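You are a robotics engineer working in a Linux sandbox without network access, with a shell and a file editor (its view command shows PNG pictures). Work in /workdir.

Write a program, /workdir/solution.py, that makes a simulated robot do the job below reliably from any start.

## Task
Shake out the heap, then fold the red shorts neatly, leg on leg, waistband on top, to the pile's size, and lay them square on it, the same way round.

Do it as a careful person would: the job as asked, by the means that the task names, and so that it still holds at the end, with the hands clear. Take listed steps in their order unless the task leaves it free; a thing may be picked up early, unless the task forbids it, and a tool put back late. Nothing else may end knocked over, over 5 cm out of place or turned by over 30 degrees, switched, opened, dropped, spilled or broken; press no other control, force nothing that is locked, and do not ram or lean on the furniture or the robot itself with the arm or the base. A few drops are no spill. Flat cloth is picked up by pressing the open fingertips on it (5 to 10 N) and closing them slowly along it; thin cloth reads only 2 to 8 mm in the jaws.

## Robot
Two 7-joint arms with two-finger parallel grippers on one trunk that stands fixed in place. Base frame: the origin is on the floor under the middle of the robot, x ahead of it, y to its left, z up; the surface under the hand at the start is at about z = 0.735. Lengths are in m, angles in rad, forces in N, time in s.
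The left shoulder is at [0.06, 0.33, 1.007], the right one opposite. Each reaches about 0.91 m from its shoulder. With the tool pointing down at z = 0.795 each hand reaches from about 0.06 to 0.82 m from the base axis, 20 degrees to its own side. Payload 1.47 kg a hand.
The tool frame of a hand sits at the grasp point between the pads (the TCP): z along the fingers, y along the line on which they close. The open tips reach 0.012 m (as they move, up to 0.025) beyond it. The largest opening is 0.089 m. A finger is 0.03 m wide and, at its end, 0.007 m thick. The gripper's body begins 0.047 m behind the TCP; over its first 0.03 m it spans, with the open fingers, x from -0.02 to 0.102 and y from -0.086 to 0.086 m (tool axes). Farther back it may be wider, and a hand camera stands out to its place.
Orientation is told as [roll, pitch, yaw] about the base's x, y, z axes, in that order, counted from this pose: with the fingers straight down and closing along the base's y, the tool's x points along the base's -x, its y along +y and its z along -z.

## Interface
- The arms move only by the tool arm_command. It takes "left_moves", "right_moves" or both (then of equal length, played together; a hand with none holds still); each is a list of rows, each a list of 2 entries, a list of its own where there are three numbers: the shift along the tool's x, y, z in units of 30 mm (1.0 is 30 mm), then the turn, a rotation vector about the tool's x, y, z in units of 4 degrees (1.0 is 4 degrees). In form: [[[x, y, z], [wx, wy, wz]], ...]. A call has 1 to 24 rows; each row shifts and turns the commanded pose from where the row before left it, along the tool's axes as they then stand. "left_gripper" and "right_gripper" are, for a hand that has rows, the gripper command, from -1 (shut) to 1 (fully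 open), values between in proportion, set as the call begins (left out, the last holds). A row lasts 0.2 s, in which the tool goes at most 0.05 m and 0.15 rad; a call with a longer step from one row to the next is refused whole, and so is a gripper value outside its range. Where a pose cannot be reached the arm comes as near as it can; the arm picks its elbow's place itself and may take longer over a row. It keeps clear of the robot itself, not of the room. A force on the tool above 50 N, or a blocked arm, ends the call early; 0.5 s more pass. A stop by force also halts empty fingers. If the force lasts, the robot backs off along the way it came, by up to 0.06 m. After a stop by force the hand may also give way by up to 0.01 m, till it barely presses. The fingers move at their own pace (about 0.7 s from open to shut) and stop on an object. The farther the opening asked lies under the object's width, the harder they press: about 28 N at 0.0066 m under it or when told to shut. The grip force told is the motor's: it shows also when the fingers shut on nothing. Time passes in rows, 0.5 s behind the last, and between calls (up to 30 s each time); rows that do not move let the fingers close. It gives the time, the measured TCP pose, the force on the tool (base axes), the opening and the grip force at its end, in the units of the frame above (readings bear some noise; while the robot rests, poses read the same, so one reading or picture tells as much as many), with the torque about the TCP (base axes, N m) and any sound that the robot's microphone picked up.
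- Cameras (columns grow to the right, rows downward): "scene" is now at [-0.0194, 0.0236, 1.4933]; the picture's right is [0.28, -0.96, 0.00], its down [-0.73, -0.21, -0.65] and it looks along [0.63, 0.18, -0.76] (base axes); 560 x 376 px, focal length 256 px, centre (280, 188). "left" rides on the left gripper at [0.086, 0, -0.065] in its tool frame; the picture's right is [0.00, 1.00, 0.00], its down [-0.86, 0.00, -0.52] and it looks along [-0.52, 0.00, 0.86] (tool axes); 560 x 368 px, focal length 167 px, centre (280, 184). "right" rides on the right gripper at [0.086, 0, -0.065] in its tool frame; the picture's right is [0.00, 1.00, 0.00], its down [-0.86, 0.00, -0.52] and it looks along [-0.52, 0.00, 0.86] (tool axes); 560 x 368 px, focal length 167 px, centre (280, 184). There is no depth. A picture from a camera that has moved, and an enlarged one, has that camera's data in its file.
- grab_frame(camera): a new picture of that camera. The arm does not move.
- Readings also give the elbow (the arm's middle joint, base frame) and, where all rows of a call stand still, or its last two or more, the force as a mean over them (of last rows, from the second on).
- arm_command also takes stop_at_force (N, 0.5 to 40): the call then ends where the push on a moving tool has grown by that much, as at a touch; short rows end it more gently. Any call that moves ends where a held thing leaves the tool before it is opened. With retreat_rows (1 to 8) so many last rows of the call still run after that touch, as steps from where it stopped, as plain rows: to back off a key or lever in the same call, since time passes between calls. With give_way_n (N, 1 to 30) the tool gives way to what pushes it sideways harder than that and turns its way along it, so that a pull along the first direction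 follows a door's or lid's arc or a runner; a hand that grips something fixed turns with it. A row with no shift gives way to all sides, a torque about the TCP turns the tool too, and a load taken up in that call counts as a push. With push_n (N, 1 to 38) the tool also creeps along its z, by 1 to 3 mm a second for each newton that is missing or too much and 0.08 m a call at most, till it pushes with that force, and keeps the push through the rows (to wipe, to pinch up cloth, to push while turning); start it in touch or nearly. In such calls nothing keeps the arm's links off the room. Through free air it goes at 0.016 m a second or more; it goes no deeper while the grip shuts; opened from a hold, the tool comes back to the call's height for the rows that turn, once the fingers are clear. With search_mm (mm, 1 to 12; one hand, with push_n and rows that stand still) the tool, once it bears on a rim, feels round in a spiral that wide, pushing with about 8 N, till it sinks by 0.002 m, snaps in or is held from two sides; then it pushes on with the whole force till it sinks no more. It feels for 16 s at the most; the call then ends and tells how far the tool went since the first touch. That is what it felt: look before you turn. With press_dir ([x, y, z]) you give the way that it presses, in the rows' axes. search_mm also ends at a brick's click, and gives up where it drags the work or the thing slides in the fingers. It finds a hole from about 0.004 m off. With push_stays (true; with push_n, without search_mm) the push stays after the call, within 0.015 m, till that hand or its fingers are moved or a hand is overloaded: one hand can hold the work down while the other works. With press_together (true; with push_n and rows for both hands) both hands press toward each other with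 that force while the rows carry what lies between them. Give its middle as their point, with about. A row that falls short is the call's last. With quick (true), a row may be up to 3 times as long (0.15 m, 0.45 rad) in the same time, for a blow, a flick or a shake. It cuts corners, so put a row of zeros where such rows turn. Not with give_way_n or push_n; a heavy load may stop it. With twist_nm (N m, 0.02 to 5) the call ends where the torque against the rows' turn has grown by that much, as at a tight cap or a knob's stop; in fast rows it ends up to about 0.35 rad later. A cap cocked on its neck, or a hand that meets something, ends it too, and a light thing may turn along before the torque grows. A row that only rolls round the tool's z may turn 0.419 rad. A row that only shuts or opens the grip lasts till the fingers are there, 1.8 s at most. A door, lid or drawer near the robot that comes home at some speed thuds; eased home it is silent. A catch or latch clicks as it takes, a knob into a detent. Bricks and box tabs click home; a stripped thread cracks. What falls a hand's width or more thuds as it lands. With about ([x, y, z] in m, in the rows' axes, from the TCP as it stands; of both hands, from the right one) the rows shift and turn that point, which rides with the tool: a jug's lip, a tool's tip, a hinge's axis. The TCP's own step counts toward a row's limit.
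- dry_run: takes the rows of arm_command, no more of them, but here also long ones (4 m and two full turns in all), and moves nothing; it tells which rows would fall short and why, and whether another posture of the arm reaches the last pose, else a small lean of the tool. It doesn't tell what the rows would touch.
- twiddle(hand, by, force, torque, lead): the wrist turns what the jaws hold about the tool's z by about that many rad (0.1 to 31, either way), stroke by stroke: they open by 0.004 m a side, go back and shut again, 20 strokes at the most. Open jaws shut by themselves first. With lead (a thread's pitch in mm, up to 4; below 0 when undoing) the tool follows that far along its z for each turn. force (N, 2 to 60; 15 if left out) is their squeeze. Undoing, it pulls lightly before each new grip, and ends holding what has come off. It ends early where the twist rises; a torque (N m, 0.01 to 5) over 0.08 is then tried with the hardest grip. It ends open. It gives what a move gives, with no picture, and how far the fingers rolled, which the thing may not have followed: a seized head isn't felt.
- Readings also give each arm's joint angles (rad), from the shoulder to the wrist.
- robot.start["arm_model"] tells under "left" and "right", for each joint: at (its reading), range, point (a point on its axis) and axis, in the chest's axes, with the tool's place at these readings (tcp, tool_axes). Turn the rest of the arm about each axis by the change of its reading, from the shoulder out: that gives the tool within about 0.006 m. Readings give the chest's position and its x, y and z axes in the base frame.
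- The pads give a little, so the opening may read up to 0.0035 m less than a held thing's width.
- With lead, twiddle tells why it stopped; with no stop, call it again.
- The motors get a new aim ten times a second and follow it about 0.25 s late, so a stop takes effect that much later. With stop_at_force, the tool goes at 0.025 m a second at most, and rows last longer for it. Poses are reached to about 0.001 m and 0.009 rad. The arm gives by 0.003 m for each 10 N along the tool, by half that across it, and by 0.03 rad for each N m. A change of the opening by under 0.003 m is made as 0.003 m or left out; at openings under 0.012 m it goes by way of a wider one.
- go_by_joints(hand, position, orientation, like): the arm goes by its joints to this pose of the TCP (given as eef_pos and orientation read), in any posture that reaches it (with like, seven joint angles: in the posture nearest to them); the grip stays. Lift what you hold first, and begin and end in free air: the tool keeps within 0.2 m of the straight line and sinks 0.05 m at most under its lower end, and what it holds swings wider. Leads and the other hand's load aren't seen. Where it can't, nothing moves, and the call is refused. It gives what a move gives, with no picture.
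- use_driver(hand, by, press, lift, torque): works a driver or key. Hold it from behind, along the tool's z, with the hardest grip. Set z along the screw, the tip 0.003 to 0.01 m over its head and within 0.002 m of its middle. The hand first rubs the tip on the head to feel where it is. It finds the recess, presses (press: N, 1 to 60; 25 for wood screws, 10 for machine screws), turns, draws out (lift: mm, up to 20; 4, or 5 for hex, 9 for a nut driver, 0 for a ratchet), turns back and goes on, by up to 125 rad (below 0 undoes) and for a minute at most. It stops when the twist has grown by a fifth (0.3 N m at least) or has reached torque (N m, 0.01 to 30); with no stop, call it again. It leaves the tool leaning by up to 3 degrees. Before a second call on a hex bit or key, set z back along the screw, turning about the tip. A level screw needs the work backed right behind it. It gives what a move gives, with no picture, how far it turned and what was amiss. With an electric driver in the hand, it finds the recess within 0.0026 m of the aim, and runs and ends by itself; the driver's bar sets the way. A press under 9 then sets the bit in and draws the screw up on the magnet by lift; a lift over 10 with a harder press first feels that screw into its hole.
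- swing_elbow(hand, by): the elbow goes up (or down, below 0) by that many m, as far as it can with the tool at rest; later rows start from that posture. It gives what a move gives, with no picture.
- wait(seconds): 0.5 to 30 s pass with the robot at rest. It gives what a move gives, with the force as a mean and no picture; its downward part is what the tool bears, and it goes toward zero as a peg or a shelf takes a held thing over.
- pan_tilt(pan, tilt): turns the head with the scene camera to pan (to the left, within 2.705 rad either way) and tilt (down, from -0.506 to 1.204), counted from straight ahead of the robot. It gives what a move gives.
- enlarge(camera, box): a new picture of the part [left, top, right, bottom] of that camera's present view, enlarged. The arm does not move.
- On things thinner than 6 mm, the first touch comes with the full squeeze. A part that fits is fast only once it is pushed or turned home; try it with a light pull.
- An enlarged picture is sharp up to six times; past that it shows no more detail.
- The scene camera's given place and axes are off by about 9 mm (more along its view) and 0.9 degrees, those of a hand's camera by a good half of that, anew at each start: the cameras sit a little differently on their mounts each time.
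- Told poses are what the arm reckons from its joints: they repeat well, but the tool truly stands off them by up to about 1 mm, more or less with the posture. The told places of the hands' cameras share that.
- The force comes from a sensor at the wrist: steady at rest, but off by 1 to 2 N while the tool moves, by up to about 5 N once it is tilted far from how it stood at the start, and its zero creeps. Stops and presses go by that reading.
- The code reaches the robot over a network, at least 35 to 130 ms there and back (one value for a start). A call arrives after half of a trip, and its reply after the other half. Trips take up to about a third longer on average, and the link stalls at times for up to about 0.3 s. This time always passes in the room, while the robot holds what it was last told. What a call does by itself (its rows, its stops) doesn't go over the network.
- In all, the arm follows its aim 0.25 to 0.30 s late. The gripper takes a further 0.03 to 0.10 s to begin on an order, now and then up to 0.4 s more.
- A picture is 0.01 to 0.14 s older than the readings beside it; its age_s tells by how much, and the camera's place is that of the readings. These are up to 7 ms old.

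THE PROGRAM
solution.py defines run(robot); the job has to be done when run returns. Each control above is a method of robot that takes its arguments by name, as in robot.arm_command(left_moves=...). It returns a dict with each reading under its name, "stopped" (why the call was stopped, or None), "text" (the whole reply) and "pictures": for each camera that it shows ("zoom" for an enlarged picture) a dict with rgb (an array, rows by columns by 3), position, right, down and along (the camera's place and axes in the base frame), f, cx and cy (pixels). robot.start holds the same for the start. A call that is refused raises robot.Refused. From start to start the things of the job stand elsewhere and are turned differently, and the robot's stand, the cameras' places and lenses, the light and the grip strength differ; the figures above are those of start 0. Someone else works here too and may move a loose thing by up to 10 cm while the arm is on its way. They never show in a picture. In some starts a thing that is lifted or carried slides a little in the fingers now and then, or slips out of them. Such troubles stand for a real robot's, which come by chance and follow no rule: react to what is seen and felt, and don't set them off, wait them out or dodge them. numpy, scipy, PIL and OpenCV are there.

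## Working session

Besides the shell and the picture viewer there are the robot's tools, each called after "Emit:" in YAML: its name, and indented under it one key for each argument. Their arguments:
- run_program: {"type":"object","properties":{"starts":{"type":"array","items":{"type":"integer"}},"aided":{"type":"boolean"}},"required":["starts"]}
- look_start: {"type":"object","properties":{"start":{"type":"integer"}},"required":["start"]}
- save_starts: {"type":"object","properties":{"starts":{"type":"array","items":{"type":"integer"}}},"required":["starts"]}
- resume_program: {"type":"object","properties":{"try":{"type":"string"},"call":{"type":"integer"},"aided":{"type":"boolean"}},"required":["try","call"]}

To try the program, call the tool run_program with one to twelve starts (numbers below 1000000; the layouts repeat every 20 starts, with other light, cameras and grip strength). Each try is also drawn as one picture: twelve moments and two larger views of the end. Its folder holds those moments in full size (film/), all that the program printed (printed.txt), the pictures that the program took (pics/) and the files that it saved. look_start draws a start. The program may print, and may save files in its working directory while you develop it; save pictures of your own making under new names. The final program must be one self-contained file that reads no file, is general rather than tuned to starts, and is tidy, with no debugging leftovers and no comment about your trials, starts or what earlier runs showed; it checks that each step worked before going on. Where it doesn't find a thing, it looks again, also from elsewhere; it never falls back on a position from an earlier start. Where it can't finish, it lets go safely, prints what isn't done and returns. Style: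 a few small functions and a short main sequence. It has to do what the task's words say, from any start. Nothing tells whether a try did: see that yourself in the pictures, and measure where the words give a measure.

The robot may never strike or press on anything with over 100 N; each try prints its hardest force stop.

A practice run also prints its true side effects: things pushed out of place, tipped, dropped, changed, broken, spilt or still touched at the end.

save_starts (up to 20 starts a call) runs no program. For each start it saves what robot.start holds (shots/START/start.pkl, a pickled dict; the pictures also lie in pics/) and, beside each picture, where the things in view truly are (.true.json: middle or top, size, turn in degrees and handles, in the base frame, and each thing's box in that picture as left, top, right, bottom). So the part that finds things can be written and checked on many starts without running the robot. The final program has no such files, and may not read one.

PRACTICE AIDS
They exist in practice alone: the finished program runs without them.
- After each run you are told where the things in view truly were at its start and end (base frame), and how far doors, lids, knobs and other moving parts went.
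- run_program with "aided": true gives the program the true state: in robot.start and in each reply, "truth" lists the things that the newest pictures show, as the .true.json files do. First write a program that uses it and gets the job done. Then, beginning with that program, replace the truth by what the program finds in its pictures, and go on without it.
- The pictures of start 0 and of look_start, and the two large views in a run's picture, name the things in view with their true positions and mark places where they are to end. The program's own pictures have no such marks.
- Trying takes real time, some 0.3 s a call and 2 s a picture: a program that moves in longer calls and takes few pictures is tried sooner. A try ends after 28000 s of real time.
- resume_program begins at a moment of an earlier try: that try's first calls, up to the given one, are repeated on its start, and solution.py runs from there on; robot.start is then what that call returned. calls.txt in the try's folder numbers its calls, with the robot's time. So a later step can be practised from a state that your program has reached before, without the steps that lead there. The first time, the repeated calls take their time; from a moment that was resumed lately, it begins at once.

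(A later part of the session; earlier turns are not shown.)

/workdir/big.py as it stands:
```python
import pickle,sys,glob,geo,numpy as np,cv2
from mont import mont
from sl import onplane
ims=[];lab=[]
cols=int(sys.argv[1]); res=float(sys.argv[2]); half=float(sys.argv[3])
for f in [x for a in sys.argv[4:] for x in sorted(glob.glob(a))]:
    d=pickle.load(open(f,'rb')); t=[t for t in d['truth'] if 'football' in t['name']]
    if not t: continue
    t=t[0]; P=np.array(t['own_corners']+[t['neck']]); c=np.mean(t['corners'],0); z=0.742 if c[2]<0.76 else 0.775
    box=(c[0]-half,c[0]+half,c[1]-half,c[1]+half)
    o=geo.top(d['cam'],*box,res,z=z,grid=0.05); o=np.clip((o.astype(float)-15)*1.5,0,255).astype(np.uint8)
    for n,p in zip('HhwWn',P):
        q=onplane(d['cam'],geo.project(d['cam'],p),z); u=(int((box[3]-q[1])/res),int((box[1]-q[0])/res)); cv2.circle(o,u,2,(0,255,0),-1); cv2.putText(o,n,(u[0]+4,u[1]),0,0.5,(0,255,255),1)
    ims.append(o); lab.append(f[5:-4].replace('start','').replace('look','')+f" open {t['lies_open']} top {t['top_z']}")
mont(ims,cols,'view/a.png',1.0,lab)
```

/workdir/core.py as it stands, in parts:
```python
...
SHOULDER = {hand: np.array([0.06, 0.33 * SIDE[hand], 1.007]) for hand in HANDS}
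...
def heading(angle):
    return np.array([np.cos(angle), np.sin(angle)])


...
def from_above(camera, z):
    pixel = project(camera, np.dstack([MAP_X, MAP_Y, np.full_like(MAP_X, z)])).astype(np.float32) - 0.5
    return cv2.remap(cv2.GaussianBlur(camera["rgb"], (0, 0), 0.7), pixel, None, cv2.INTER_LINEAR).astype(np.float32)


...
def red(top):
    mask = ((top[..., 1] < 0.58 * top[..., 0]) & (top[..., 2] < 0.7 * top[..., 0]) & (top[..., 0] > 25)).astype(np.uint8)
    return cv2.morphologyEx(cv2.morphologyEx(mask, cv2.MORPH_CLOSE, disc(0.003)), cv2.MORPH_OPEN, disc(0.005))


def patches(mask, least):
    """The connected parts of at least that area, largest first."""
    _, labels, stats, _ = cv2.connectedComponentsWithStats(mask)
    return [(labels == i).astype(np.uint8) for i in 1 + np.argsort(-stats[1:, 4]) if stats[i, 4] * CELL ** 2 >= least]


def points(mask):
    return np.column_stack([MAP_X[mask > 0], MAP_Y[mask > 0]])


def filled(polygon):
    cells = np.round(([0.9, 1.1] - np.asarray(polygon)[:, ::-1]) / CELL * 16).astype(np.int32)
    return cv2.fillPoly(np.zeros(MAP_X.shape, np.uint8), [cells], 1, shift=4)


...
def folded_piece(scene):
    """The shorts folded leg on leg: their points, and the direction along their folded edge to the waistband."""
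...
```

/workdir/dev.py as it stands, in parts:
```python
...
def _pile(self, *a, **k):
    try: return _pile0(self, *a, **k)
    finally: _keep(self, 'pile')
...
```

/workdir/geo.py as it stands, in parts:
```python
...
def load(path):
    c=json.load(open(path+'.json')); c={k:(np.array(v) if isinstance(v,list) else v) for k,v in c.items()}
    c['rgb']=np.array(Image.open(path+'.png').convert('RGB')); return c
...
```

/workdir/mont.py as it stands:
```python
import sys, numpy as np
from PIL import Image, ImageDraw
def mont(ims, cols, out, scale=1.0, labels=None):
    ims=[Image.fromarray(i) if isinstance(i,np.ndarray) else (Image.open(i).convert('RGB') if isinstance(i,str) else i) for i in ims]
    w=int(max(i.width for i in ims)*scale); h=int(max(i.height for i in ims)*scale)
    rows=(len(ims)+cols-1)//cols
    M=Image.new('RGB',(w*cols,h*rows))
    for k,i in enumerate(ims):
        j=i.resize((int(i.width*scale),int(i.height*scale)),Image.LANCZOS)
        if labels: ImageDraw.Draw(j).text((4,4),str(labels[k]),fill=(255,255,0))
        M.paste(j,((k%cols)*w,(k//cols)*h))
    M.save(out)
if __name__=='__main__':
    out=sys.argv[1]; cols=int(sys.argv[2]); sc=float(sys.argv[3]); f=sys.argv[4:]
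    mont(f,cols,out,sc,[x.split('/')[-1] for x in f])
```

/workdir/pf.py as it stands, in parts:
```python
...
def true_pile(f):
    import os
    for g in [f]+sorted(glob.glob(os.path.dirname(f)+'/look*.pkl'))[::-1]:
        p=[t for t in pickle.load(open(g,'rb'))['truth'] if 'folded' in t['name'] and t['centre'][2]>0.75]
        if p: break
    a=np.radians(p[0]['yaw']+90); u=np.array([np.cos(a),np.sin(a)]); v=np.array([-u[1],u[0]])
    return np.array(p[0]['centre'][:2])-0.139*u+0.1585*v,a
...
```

```bash
cd /workdir && for s in 0 1 4 5 8 12 13 15 18; do echo -n "$s: "; sed -n '/folded_piece/,$p' runs/014_start$s/log.txt | grep "^#" | grep "l:" | sed -E 's/.*op=([0-9.]+).*op=([0-9.]+).*/\1|\2/' | tr '\n' ' ' ; echo; done; for s in 1 2 3 10 12 13 14 16; do echo -n "$s: "; sed -n '/folded_piece/,$p' runs/013_start$s/log.txt | grep "^#" | grep "l:" | sed -E 's/.*op=([0-9.]+).*op=([0-9.]+).*/\1|\2/' | head -20| tr '\n' ' ' ; echo; done; python3 big.py 5 0.0014 0.26 runs/014_start{15,4,1,5,8}/look*_x_pinch_in_line_pinch.pkl
```

```text
0: 0.062|0.0573 0.062|0.0573 0.0628|0.0573 0.0296|0.0573 0.0031|0.0573 0.0027|0.0573 0.0027|0.0624 0.0027|0.0628 0.0027|0.0304 0.0027|0.009 0.0027|0.0062 0.0027|0.0062 0.0027|0.0062 0.0027|0.0059 0.0027|0.0059 0.0027|0.0062 0.0308|0.0312 0.0308|0.0312 0.0577|0.0573 0.0577|0.0573 
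1: 0.0621|0.0576 0.0624|0.0576 0.0627|0.0576 0.0296|0.0576 0.0067|0.0576 0.0048|0.0576 0.0048|0.0624 0.0048|0.0627 0.0048|0.0296 0.0048|0.0077 0.0048|0.0064 0.0048|0.0064 0.0048|0.0064 0.0048|0.0061 0.0048|0.0061 0.0048|0.0064 0.0307|0.0312 0.0307|0.0312 0.0576|0.0584 0.0576|0.0584 
4: 0.0624|0.0577 0.0624|0.0577 0.0629|0.0577 0.0629|0.0577 0.0304|0.0577 0.0065|0.0577 0.0057|0.0577 0.0057|0.0629 0.0057|0.0624 0.0057|0.0283 0.0057|0.0083 0.0052|0.0068 0.0052|0.0068 0.0052|0.0065 0.0052|0.0065 0.0047|0.0068 0.0307|0.0304 0.0307|0.0304 0.0577|0.0577 0.0577|0.0577 
5: 0.0624|0.058 0.0624|0.058 0.0629|0.058 0.0321|0.058 0.0069|0.058 0.0064|0.058 0.0064|0.062 0.0064|0.0629 0.0064|0.0293 0.0064|0.0069 0.006|0.006 0.006|0.006 0.0056|0.0048 0.0056|0.0048 0.0052|0.0048 0.0312|0.0308 0.0312|0.0308 0.058|0.058 0.058|0.058 
8: 0.062|0.0577 0.062|0.0577 0.0623|0.0577 0.0632|0.0577 0.0313|0.0577 0.0105|0.0577 0.0093|0.0577 0.0093|0.0629 0.0093|0.0601 0.0093|0.0325 0.0093|0.0077 0.0043|0.0056 0.0043|0.0056 0.0043|0.0056 0.0043|0.0056 0.0043|0.0056 0.0043|0.0056 0.0316|0.0307 0.0316|0.0307 0.0577|0.0577 0.0577|0.0577 
12: 0.0624|0.058 0.0624|0.058 0.0629|0.058 0.0624|0.058 0.0312|0.058 0.0073|0.058 0.006|0.058 0.006|0.0619 0.006|0.0629 0.006|0.0307 0.006|0.0065 0.006|0.0047 0.006|0.0047 0.006|0.0047 0.006|0.0047 0.006|0.0047 0.006|0.0047 0.0307|0.0307 0.0307|0.0307 0.058|0.0577 0.058|0.0577 
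13: 0.0621|0.0584 0.0621|0.0584 0.0623|0.0584 0.0633|0.0584 0.0308|0.0584 0.0097|0.0584 0.0055|0.0584 0.0055|0.0623 0.0055|0.0628 0.0055|0.0313 0.0055|0.0071 0.0055|0.006 0.0055|0.0055 0.0055|0.0055 0.0053|0.0053 0.0053|0.0053 0.0053|0.0055 0.0313|0.0315 0.0313|0.0315 0.058|0.0575 0.058|0.0575 
15: 0.062|0.0576 0.062|0.0576 0.0625|0.0576 0.0631|0.0576 0.0319|0.0576 0.0059|0.0576 0.0053|0.0576 0.0053|0.0625 0.0053|0.0631 0.0053|0.0293 0.0053|0.0097 0.0053|0.0084 0.0053|0.0084 0.0048|0.004 0.0048|0.004 0.0044|0.004 0.0304|0.0312 0.0304|0.0312 0.0576|0.0581 0.0576|0.0581 
18: 0.062|0.0576 0.062|0.0576 0.0627|0.0576 0.0308|0.0576 0.0103|0.0576 0.0092|0.0576 0.0092|0.0616 0.0092|0.0625 0.0092|0.0297 0.0092|0.0088 0.0088|0.0059 0.0088|0.0059 0.0077|0.0059 0.0077|0.0059 0.0055|0.0064 0.0317|0.0312 0.0317|0.0312 0.0576|0.0572 0.0576|0.0572 
1: 0.0627|0.0579 0.0627|0.0579 0.0627|0.0579 0.0621|0.0579 0.0285|0.0579 0.0109|0.0579 0.0091|0.0579 0.0091|0.0621 0.0091|0.0624 0.0091|0.0288 0.0091|0.0072 0.0061|0.0056 0.0051|0.0056 0.0051|0.0056 0.0051|0.0056 0.0051|0.0056 0.0051|0.0056 0.0312|0.0307 0.0312|0.0307 0.0579|0.0576 
2: 0.0622|0.0581 0.0622|0.0581 0.0625|0.0581 0.0296|0.0581 0.0085|0.0581 0.0041|0.0581 0.0041|0.0622 0.0041|0.0622 0.0041|0.0633 0.0041|0.0296 0.0041|0.0089 0.0041|0.0059 0.0041|0.0059 0.0041|0.0059 0.0041|0.0056 0.0041|0.0056 0.0041|0.0059 0.0311|0.0307 0.0311|0.0307 0.0581|0.0577 
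3: 0.0621|0.0582 0.0621|0.0582 0.0624|0.0582 0.0634|0.0582 0.032|0.0582 0.0067|0.0582 0.0064|0.0582 0.0064|0.0624 0.0064|0.0627 0.0064|0.0634 0.0064|0.0317 0.0064|0.007 0.0064|0.0045 0.0064|0.0045 0.0061|0.0045 0.0061|0.0045 0.0061|0.0045 0.0307|0.0304 0.0307|0.0304 0.0579|0.0576 
10: 0.0616|0.0573 0.0616|0.0573 0.0624|0.0573 0.03|0.0573 0.0066|0.0573 0.0051|0.0573 0.0051|0.0624 0.0051|0.0632 0.0051|0.0293 0.0047|0.007 0.0047|0.0062 0.0047|0.0062 0.0047|0.0062 0.0047|0.0062 0.0047|0.0062 0.0047|0.0062 0.0304|0.0312 0.0304|0.0312 0.0577|0.0585 
12: 0.0619|0.058 0.0619|0.058 0.0624|0.058 0.0307|0.058 0.0081|0.058 0.006|0.058 0.006|0.0619 0.006|0.0629 0.006|0.0299 0.006|0.006 0.0057|0.0047 0.0057|0.0047 0.0057|0.0047 0.0057|0.0047 0.0057|0.0047 0.0057|0.0047 0.0307|0.0304 0.0307|0.0307 0.0577|0.0577 0.0577|0.0577 
13: 0.0621|0.0575 0.0621|0.0575 0.0628|0.0575 0.0315|0.0575 0.0071|0.0575 0.006|0.0575 0.006|0.0623 0.006|0.0628 0.006|0.0313 0.006|0.0076 0.0053|0.006 0.0053|0.006 0.0053|0.006 0.0053|0.006 0.0053|0.006 0.0053|0.006 0.0313|0.0308 0.0313|0.0313 0.0584|0.058 0.058|0.058 
14: 0.062|0.0573 0.062|0.0573 0.0624|0.0573 0.0631|0.0573 0.0308|0.0573 0.0116|0.0573 0.0064|0.0573 0.0064|0.0624 0.0064|0.0636 0.0064|0.0295 0.0064|0.0071 0.0041|0.006 0.0041|0.006 0.0041|0.006 0.0041|0.006 0.0041|0.006 0.0308|0.0312 0.0308|0.0312 0.058|0.058 0.058|0.058 
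16: 0.0619|0.0576 0.0619|0.0576 0.0624|0.0576 0.0312|0.0576 0.0067|0.0576 0.0055|0.0576 0.0055|0.0629 0.0055|0.0631 0.0055|0.0317 0.0055|0.0079 0.0|0.0041 0.0581|0.0041 0.0581|0.0041 0.0581|0.0041 0.0581|0.0576 0.0581|0.0576 0.0624|0.0576 0.0072|0.0576 0.0055|0.0576 0.0053|0.0576 
```

View /workdir/view/a.png

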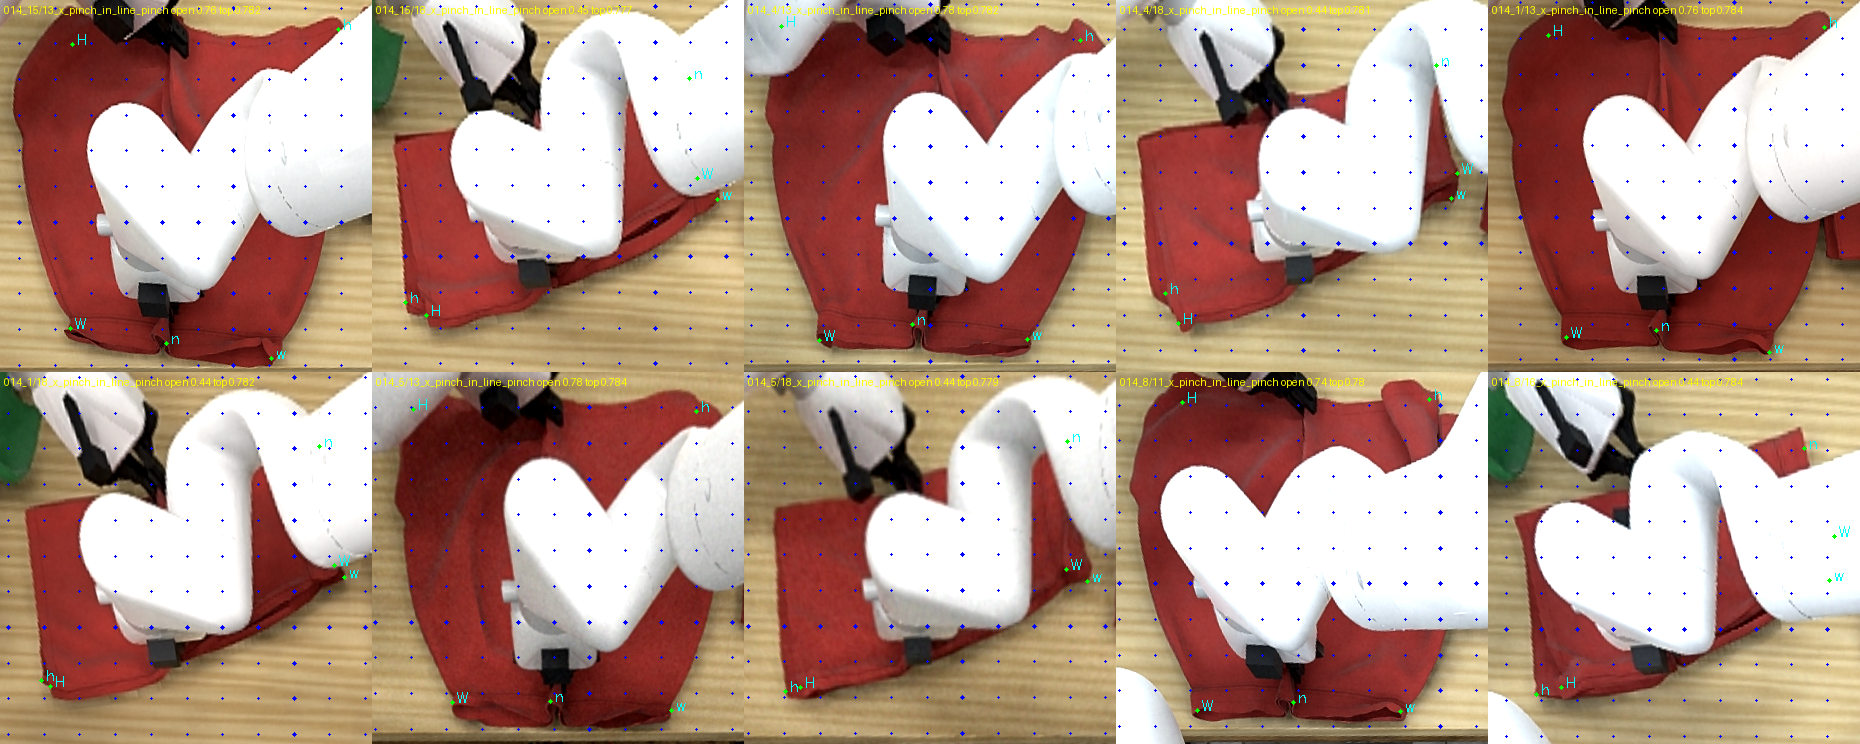

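```bash
cd /workdir && python3 - <<'E'
import pickle,numpy as np,core as C
LAY=pickle.load(open('layouts.pkl','rb'))
for st in range(20):
    L=LAY[st]; u=C.heading(L['A']); v=C.heading(L['A']+np.pi/2); corner=L['C']-0.139*u+0.1585*v
    Lh=corner+0.02*u-0.028*v; s=Lh-C.SHOULDER['left'][:2]
    print(st,np.round(L['C'],2),round(np.degrees(L['A'])),'near',round(L['x0'],2),[round(max(t for t in np.arange(0,0.4,0.005) if np.linalg.norm(s+t*u)<R),3) for R in (0.88,0.9)])
E
grep -h "^variant" runs/012_start*/log.txt | cut -c1-150; python3 - <<'E'
import pickle,numpy as np
S=pickle.load(open('/workdir/shots/0/start.pkl','rb')); m=S['arm_model']['left']
print(np.round(m['point'],3),np.round(m['range'],2),m['tcp'])
E
```

```text
0 [ 0.67 -0.27] 11 near 0.33 [np.float64(0.305), np.float64(0.33)]
1 [ 0.58 -0.28] 7 near 0.28 [np.float64(0.375), np.float64(0.395)]
2 [ 0.45 -0.16] 4 near 0.22 [np.float64(0.395), np.float64(0.395)]
3 [ 0.54 -0.33] -20 near 0.3 [np.float64(0.255), np.float64(0.28)]
4 [ 0.61 -0.43] -9 near 0.26 [np.float64(0.155), np.float64(0.18)]
5 [ 0.61 -0.38] -3 near 0.33 [np.float64(0.22), np.float64(0.245)]
6 [ 0.58 -0.17] 16 near 0.33 [np.float64(0.395), np.float64(0.395)]
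7 [ 0.46 -0.4 ] -9 near 0.2 [np.float64(0.31), np.float64(0.335)]
8 [ 0.59 -0.16] 4 near 0.28 [np.float64(0.395), np.float64(0.395)]
9 [ 0.5  -0.28] -2 near 0.3 [np.float64(0.395), np.float64(0.395)]
10 [ 0.66 -0.33] -7 near 0.34 [np.float64(0.195), np.float64(0.22)]
11 [ 0.62 -0.32] -21 near 0.29 [np.float64(0.195), np.float64(0.22)]
12 [ 0.59 -0.37] 20 near 0.3 [np.float64(0.38), np.float64(0.395)]
13 [ 0.55 -0.34] 21 near 0.29 [np.float64(0.395), np.float64(0.395)]
14 [ 0.63 -0.38] 2 near 0.27 [np.float64(0.215), np.float64(0.245)]
15 [ 0.62 -0.31] -9 near 0.28 [np.float64(0.24), np.float64(0.265)]
16 [ 0.55 -0.18] -2 near 0.29 [np.float64(0.395), np.float64(0.395)]
17 [ 0.63 -0.28] 16 near 0.33 [np.float64(0.37), np.float64(0.395)]
18 [ 0.62 -0.34] 5 near 0.28 [np.float64(0.275), np.float64(0.3)]
19 [ 0.61 -0.27] 2 near 0.28 [np.float64(0.315), np.float64(0.34)]
variant 0 {'taut': 6, 'narrow': 0.12, 'short': 5, 'waist': 0.028, 'cross': 1.0, 'side': 0.035}
variant 1 {'taut': 4, 'narrow': 0.12, 'short': 9, 'waist': 0.028, 'cross': 1.0, 'side': 0.035}
variant 14 {'taut': 4, 'narrow': 0.12, 'short': 5, 'waist': 0.028, 'cross': 0.4, 'side': 0.035}
variant 16 {'taut': 4, 'narrow': 0.12, 'short': 5, 'waist': 0.028, 'cross': 1.0, 'side': 0.035}
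variant 2 {'taut': 6, 'narrow': 0.12, 'short': 5, 'waist': 0.028, 'cross': 0.4, 'side': 0.035}
variant 3 {'taut': 6, 'narrow': 0.12, 'short': 9, 'waist': 0.028, 'cross': 0.4, 'side': 0.035}
variant 4 {'taut': 4, 'narrow': 0.12, 'short': 5, 'waist': 0.028, 'cross': 1.0, 'side': 0.035}
variant 5 {'taut': 6, 'narrow': 0.12, 'short': 9, 'waist': 0.028, 'cross': 1.0, 'side': 0.035}
variant 6 {'taut': 6, 'narrow': 0.12, 'short': 5, 'waist': 0.028, 'cross': 0.4, 'side': 0.035}
variant 7 {'taut': 6, 'narrow': 0.12, 'short': 9, 'waist': 0.028, 'cross': 0.4, 'side': 0.035}
variant 8 {'taut': 6, 'narrow': 0.12, 'short': 5, 'waist': 0.028, 'cross': 1.0, 'side': 0.035}
variant 9 {'taut': 4, 'narrow': 0.12, 'short': 9, 'waist': 0.028, 'cross': 1.0, 'side': 0.035}
[[ 0.06   0.33   0.   ]
 [ 0.06   0.33   0.   ]
 [-0.025  0.442  0.257]
 [ 0.014  0.416  0.281]
 [ 0.295  0.212  0.335]
 [ 0.295  0.212  0.335]
 [ 0.355  0.165  0.238]] [[-3.05  3.05]
 [-2.02  2.06]
 [-3.05  3.05]
 [-0.05  3.16]
 [-3.05  3.05]
 [-1.66  3.11]
 [-3.05  3.05]] [0.3547, 0.1646, 0.088]
```

```bash
cd /workdir && python3 sl.py 6 0.8 'runs/014_start9/look*' 'runs/014_start19/look0[3-9]*' 'runs/014_start7/look0[3-9]*' 'runs/014_start7/look1[0-2]*'
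```

```text
(no output)
```

View /workdir/view/a.png

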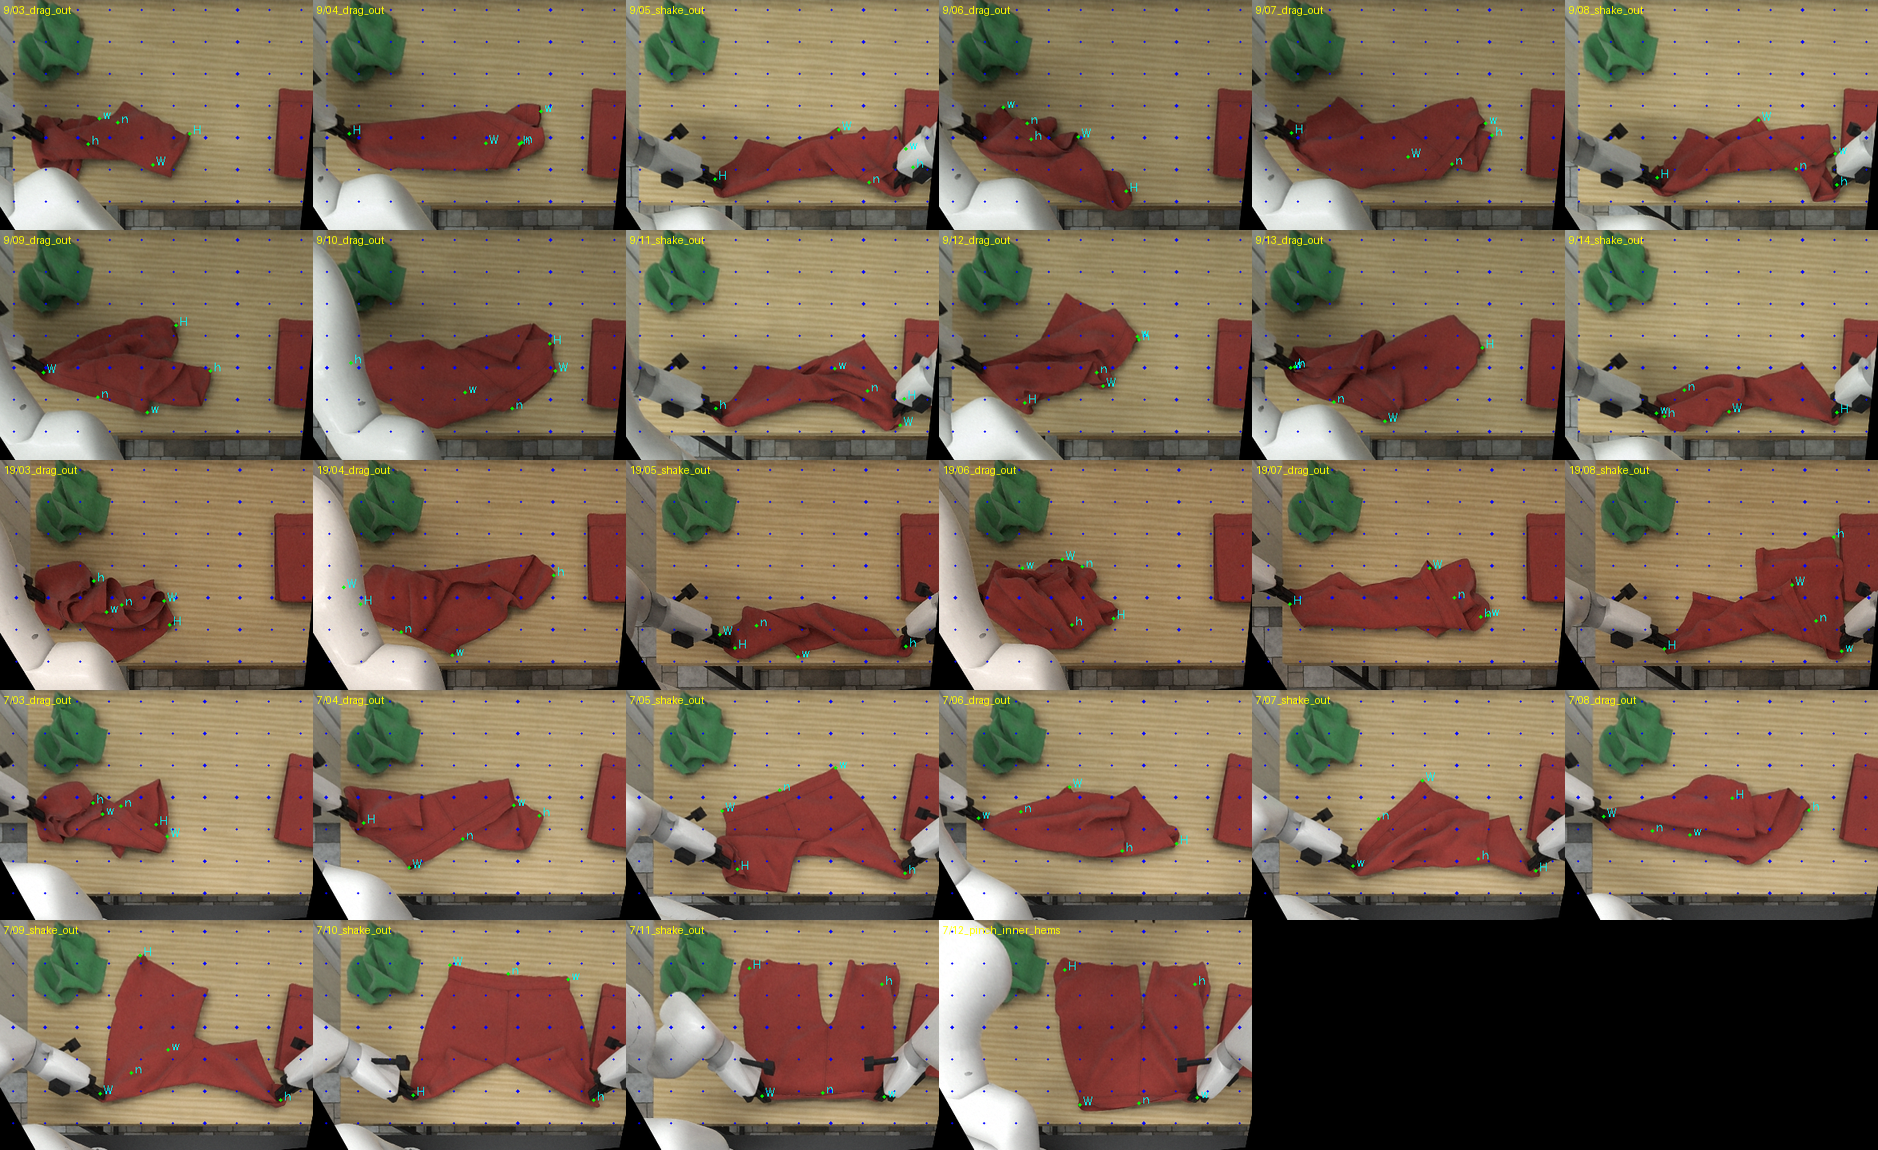

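View /workdir/runs/014_start1/film.png

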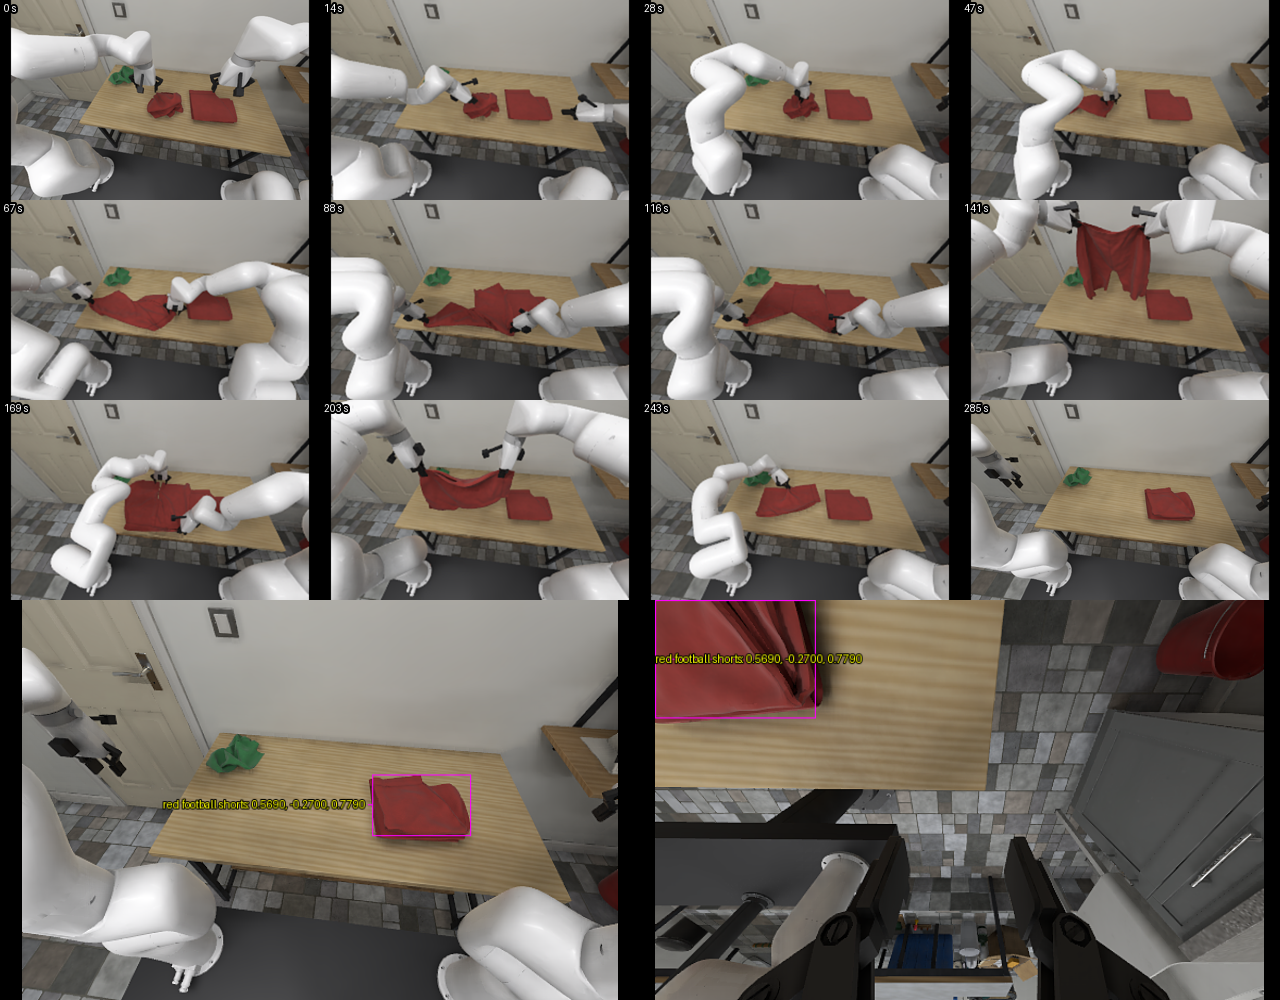

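```bash
cd /workdir && cat t_pile.py; python3 - <<'E'
import pickle,glob
d=pickle.load(open(sorted(glob.glob('runs/014_start1/look*_pile.pkl'))[-1],'rb'))
for t in d['truth']: print(t)
print(d['cam']['rgb'].shape,d['cam']['f'])
d=pickle.load(open(sorted(glob.glob('runs/014_start1/look*_pile.pkl'))[-2],'rb'))
for t in d['truth']: print(t)
E
```

```text
import glob,pickle,numpy as np,core as C,cv2,sys
from pf import true_pile
for f in sorted(glob.glob('runs/01[1-9]*/look01_pile.pkl')):
    d=pickle.load(open(f,'rb')); cam=d['cam']; sc=C.Scene.__new__(C.Scene); sc.pile=np.unpackbits(d['scene']['pile'])[:400*720].reshape(400,720); sc.view=lambda a,b:cam
    part=C.patches(C.red(C.from_above(cam,C.TABLE+0.005))&C.red(C.from_above(cam,C.PILE_TOP)),0.05)
    ok=sc.measure_pile(); o,a=true_pile(f)
    print(f[5:17],ok,[np.round(sorted(cv2.minAreaRect(C.points(p).astype(np.float32))[1]),3) for p in part],*([round(sc.pile_left-d['scene']['pile_left'],3),np.round([(sc.pile_corner-o)@C.heading(a),(sc.pile_corner-o)@C.heading(a+np.pi/2)],3),round(np.degrees(sc.pile_angle-a),1)] if ok else []))
{'name': 'red football shorts', 'centre': [0.569, -0.27, 0.779], 'corners': [[0.451, -0.153, 0.783], [0.46, -0.41, 0.786], [0.67, -0.405, 0.785], [0.676, -0.114, 0.783]], 'top_z': 0.803, 'own_corners': [[0.637, -0.41, 0.768], [0.662, -0.406, 0.775], [0.719, -0.294, 0.78], [0.7, -0.287, 0.791]], 'lies_open': 0.3, 'neck': [0.676, -0.114, 0.783]}
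(376, 560, 3) 741.5
{'name': 'red football shorts', 'centre': [0.583, 0.152, 0.742], 'corners': [[0.389, 0.355, 0.737], [0.568, -0.084, 0.746], [0.747, -0.053, 0.748], [0.662, 0.396, 0.74]], 'top_z': 0.766, 'own_corners': [[0.398, 0.356, 0.748], [0.408, 0.368, 0.743], [0.568, -0.084, 0.746], [0.574, -0.073, 0.76]], 'lies_open': 0.48, 'neck': [0.747, -0.053, 0.748]}
```

```bash
cd /workdir && cat > t_fin.py <<'E'
"""final check measures against the truth"""
import glob,pickle,sys,numpy as np,cv2,core as C
from pf import true_pile
from mont import mont
ims=[];lab=[]
for r in sorted([x for a in sys.argv[1:] for x in glob.glob(a)],key=lambda x:(x[:8],int(x.split('start')[-1].split('_')[0]))):
    fs=sorted(glob.glob(r+'/look*'))
    for j in range(2,len(fs)):
        if not(fs[j].endswith('_pile.pkl') and 'let_go' in fs[j-1] and 'stay' in fs[j-2]): continue
        d=pickle.load(open(fs[j],'rb')); s=pickle.load(open(fs[j-1],'rb'))['scene']; cam=d['cam']
        t=[t for t in d['truth'] if 'football' in t['name']][0]; o,a=true_pile(fs[j]); Q=np.array(t['own_corners']+t['corners']+[t['neck']])[:,:2]-o
        U,V=C.heading(s['pile_angle']),C.heading(s['pile_angle']-np.pi/2)
        out=[]
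        for zs in ((0.74,0.78),(0.767,0.80)):
            m=C.red(C.from_above(cam,zs[0]))&C.red(C.from_above(cam,zs[1])); m=C.patches(m,0.03)[0]; P=C.points(m)-s['pile_corner']
            out.append('v %4.0f %4.0f u %4.0f %4.0f'%tuple(1e3*np.array([*np.percentile(P@V,[0.1,99.9]),*np.percentile(P@U,[0.1,99.9])])))
        top=C.from_above(cam,0.785); g=np.log(top[...,0]+5); hp=cv2.GaussianBlur(g,(0,0),1.2)-cv2.GaussianBlur(g,(0,0),5)
        g2=np.log(top[...,1]+5)-g; hp2=cv2.GaussianBlur(g2,(0,0),1.2)-cv2.GaussianBlur(g2,(0,0),5)
        inner=C.filled([s['pile_corner']+u*U+v*V for u,v in((0.05,0.065),(0.19,0.065),(0.19,0.17),(0.05,0.23))])>0
        print(r[5:].ljust(12),'true v %4.0f %4.0f u %4.0f %4.0f'%tuple(1e3*np.array([(Q@C.heading(a-np.pi/2)).min(),(Q@C.heading(a-np.pi/2)).max(),(Q@C.heading(a)).min(),(Q@C.heading(a)).max()])),'top',t['top_z'],'|',' | '.join(out),'| wr %.1f %.1f'%(hp[inner].std()*1e3,hp2[inner].std()*1e3),
              '| pile err',np.round([(s['pile_corner']-o)@V*1e3,(s['pile_corner']-o)@U*1e3,np.degrees(s['pile_angle']-a)],1))
E
python3 t_fin.py 'runs/012*' 'runs/013*' 'runs/014*'
```

```text
012_start3   true v   12  255 u   -5  300 top 0.811 | v    3  301 u    2  310 | v    4  294 u  -17  286 | wr 14.8 26.9 | pile err [-6.3  6.9 -0.9]
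012_start7   true v    5  233 u   -1  303 top 0.816 | v   -4  295 u    2  301 | v  -10  282 u  -13  280 | wr 15.6 21.2 | pile err [-4.5  3.4 -0. ]
012_start14  true v  -98  186 u    0  299 top 0.804 | v   11  375 u    2  291 | v    4  359 u  -14  269 | wr 9.5 16.5 | pile err [-88.   -5.1   2.1]
013_start1   true v  -34  278 u   19  306 top 0.816 | v  -21  297 u    2  319 | v  -28  285 u  -14  300 | wr 14.4 25.4 | pile err [-4.7  6.1 -0.6]
013_start2   true v  -23  290 u   -4  297 top 0.809 | v   -6  313 u    1  283 | v   -7  304 u  -10  266 | wr 9.2 13.4 | pile err [-8.1 -5.5  2.3]
013_start3   true v  -12  298 u   11  298 top 0.801 | v   -7  309 u    2  290 | v   -6  302 u  -17  267 | wr 10.4 19.1 | pile err [-5.9  6.9 -0.9]
013_start10  true v  -21  289 u   22  310 top 0.81 | v  -14  302 u    2  293 | v  -17  292 u  -19  269 | wr 13.1 26.2 | pile err [-6.3  6.9 -0.6]
013_start12  true v  -43  283 u   17  305 top 0.816 | v  -30  294 u    2  306 | v  -44  274 u  -10  289 | wr 10.9 19.2 | pile err [-3.9  6.1 -0.3]
013_start13  true v  -21  267 u   19  308 top 0.812 | v   -5  293 u    2  313 | v  -19  274 u   -8  296 | wr 11.1 17.3 | pile err [-5.3  5.3 -0.3]
013_start14  true v   -8  307 u   12  303 top 0.811 | v    1  315 u    1  282 | v   -8  298 u  -18  261 | wr 11.5 21.5 | pile err [-4.5  3.   0.3]
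014_start0   true v   22  328 u   14  267 top 0.812 | v    2  336 u    2  283 | v   -7  320 u  -15  261 | wr 10.2 17.8 | pile err [-3.6  5.2  0. ]
014_start1   true v    8  297 u    5  276 top 0.803 | v    1  318 u    2  266 | v   -6  304 u  -14  247 | wr 13.0 21.9 | pile err [-4.9  6.4 -0.8]
014_start4   true v   -5  310 u  -14  235 top 0.821 | v    1  312 u  -10  242 | v   -5  300 u  -30  219 | wr 23.1 36.3 | pile err [-5.5  9.  -1. ]
014_start5   true v    2  316 u   -2  258 top 0.813 | v    1  319 u    2  267 | v   -6  305 u  -16  245 | wr 11.8 20.5 | pile err [-3.1  3.2  0.3]
014_start8   true v   -9  316 u   10  270 top 0.803 | v    1  327 u    2  273 | v   -0  316 u  -15  253 | wr 9.5 17.6 | pile err [-6.2  7.1 -0.4]
014_start12  true v    7  312 u   14  284 top 0.805 | v    2  324 u    2  265 | v  -12  304 u   -9  249 | wr 14.4 24.4 | pile err [-4.7  6.  -0.3]
014_start13  true v   10  305 u   21  280 top 0.809 | v    2  322 u    2  275 | v  -11  303 u   -8  259 | wr 14.4 22.4 | pile err [-5.3  5.  -0.3]
014_start15  true v  -18  323 u   26  301 top 0.811 | v  -42  329 u    2  293 | v  -43  319 u  -18  268 | wr 9.8 17.7 | pile err [-6.1  6.7 -0.7]
014_start18  true v   13  321 u    9  262 top 0.806 | v    1  324 u    2  262 | v   -7  309 u  -15  242 | wr 8.9 14.6 | pile err [-4.7  6.6 -0.7]
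```

```bash
cd /workdir && python3 - <<'E'
import glob,pickle,numpy as np,cv2,core as C
for f in sorted(glob.glob('runs/01[234]*/look*folded_piece.pkl')):
    d=pickle.load(open(f,'rb'))
    if d['mask'] is None: continue
    m=np.unpackbits(d['mask'])[:400*720].reshape(400,720); cloth=C.points(m)
    along, across = cloth @ C.heading(C.SLANT - np.pi / 2), cloth @ C.heading(C.SLANT)
    w=[np.ptp(across[abs(along-(along.max()-s))<0.004]) for s in (0.04,0.11,0.24,0.40)]
    t=[t for t in d['truth'] if 'football' in t['name']][0]; Q=np.array(t['own_corners'])
    import os
    p=pickle.load(open(os.path.dirname(f)+'/look01_pile.pkl','rb')); s=p['scene']; U,V=C.heading(s['pile_angle']),C.heading(s['pile_angle']-np.pi/2)
    g=np.log(C.from_above(p['cam'],0.767)[...,0]+5); hp=cv2.GaussianBlur(g,(0,0),1.2)-cv2.GaussianBlur(g,(0,0),5)
    inner=C.filled([s['pile_corner']+u*U+v*V for u,v in((0.05,0.065),(0.17,0.065),(0.17,0.17),(0.05,0.23))])>0
    nx=sorted(glob.glob(os.path.dirname(f)+'/look*')); nx=nx[nx.index(f)+1:][:1]; ok=None
    if nx and nx[0].endswith('_pile.pkl'):
        e=pickle.load(open(nx[0],'rb')); ok=not np.allclose(e['scene']['pile_corner'],d['scene']['pile_corner'],atol=1e-9,rtol=0)
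    print(f[5:17],'len %.3f wid %.3f area %.3f'%(np.ptp(along),np.ptp(across),m.sum()*C.CELL**2),np.round(w,3),'Hh %.3f Ww %.3f'%(np.linalg.norm(Q[0,:2]-Q[1,:2]),np.linalg.norm(Q[2,:2]-Q[3,:2])),'grain %.1f'%(hp[inner].std()*1e3),'remeasured',ok)
E
```

```text
012_start14/ len 0.503 wid 0.286 area 0.113 [0.195 0.219 0.265 0.264] Hh 0.036 Ww 0.033 grain 6.6 remeasured True
012_start16/ len 0.532 wid 0.335 area 0.106 [0.11  0.22  0.208 0.253] Hh 0.013 Ww 0.022 grain 7.1 remeasured True
012_start3/l len 0.505 wid 0.277 area 0.112 [0.198 0.209 0.259 0.267] Hh 0.008 Ww 0.021 grain 6.8 remeasured True
012_start6/l len 0.525 wid 0.286 area 0.116 [0.189 0.214 0.261 0.269] Hh 0.027 Ww 0.027 grain 6.9 remeasured True
012_start7/l len 0.527 wid 0.333 area 0.110 [0.117 0.231 0.22  0.266] Hh 0.028 Ww 0.028 grain 7.0 remeasured True
013_start1/l len 0.494 wid 0.269 area 0.111 [0.168 0.264 0.251 0.257] Hh 0.025 Ww 0.034 grain 7.1 remeasured True
013_start10/ len 0.476 wid 0.279 area 0.108 [0.19  0.213 0.256 0.258] Hh 0.009 Ww 0.019 grain 7.4 remeasured True
013_start11/ len 0.490 wid 0.279 area 0.113 [0.202 0.277 0.235 0.261] Hh 0.017 Ww 0.026 grain 6.5 remeasured True
013_start12/ len 0.493 wid 0.283 area 0.110 [0.169 0.265 0.227 0.255] Hh 0.017 Ww 0.017 grain 6.7 remeasured True
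013_start13/ len 0.491 wid 0.293 area 0.113 [0.155 0.268 0.247 0.258] Hh 0.024 Ww 0.042 grain 6.8 remeasured True
013_start14/ len 0.475 wid 0.280 area 0.113 [0.189 0.224 0.26  0.265] Hh 0.024 Ww 0.025 grain 6.7 remeasured False
013_start16/ len 0.494 wid 0.269 area 0.113 [0.178 0.263 0.244 0.259] Hh 0.025 Ww 0.035 grain 7.5 remeasured True
013_start2/l len 0.495 wid 0.280 area 0.113 [0.184 0.217 0.258 0.263] Hh 0.005 Ww 0.012 grain 7.9 remeasured True
013_start3/l len 0.486 wid 0.290 area 0.116 [0.2   0.233 0.266 0.266] Hh 0.028 Ww 0.054 grain 6.7 remeasured True
014_start0/l len 0.474 wid 0.301 area 0.110 [0.192 0.221 0.26  0.25 ] Hh 0.018 Ww 0.022 grain 6.6 remeasured True
014_start1/l len 0.476 wid 0.284 area 0.113 [0.189 0.224 0.25  0.263] Hh 0.016 Ww 0.013 grain 7.0 remeasured True
014_start12/ len 0.475 wid 0.285 area 0.110 [0.189 0.218 0.245 0.26 ] Hh 0.004 Ww 0.023 grain 6.6 remeasured True
014_start13/ len 0.476 wid 0.297 area 0.115 [0.196 0.228 0.263 0.255] Hh 0.018 Ww 0.033 grain 6.9 remeasured True
014_start15/ len 0.482 wid 0.280 area 0.112 [0.195 0.225 0.249 0.258] Hh 0.021 Ww 0.024 grain 6.7 remeasured True
014_start18/ len 0.489 wid 0.286 area 0.114 [0.182 0.215 0.26  0.267] Hh 0.033 Ww 0.004 grain 7.1 remeasured True
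014_start4/l len 0.481 wid 0.291 area 0.109 [0.169 0.208 0.251 0.261] Hh 0.044 Ww 0.009 grain 6.9 remeasured True
014_start5/l len 0.476 wid 0.278 area 0.109 [0.181 0.214 0.25  0.25 ] Hh 0.019 Ww 0.024 grain 7.1 remeasured True
014_start7/l len 0.471 wid 0.276 area 0.109 [0.183 0.208 0.252 0.26 ] Hh 0.019 Ww 0.024 grain 6.9 remeasured True
014_start8/l len 0.482 wid 0.296 area 0.116 [0.195 0.229 0.273 0.258] Hh 0.033 Ww 0.043 grain 6.7 remeasured False
```

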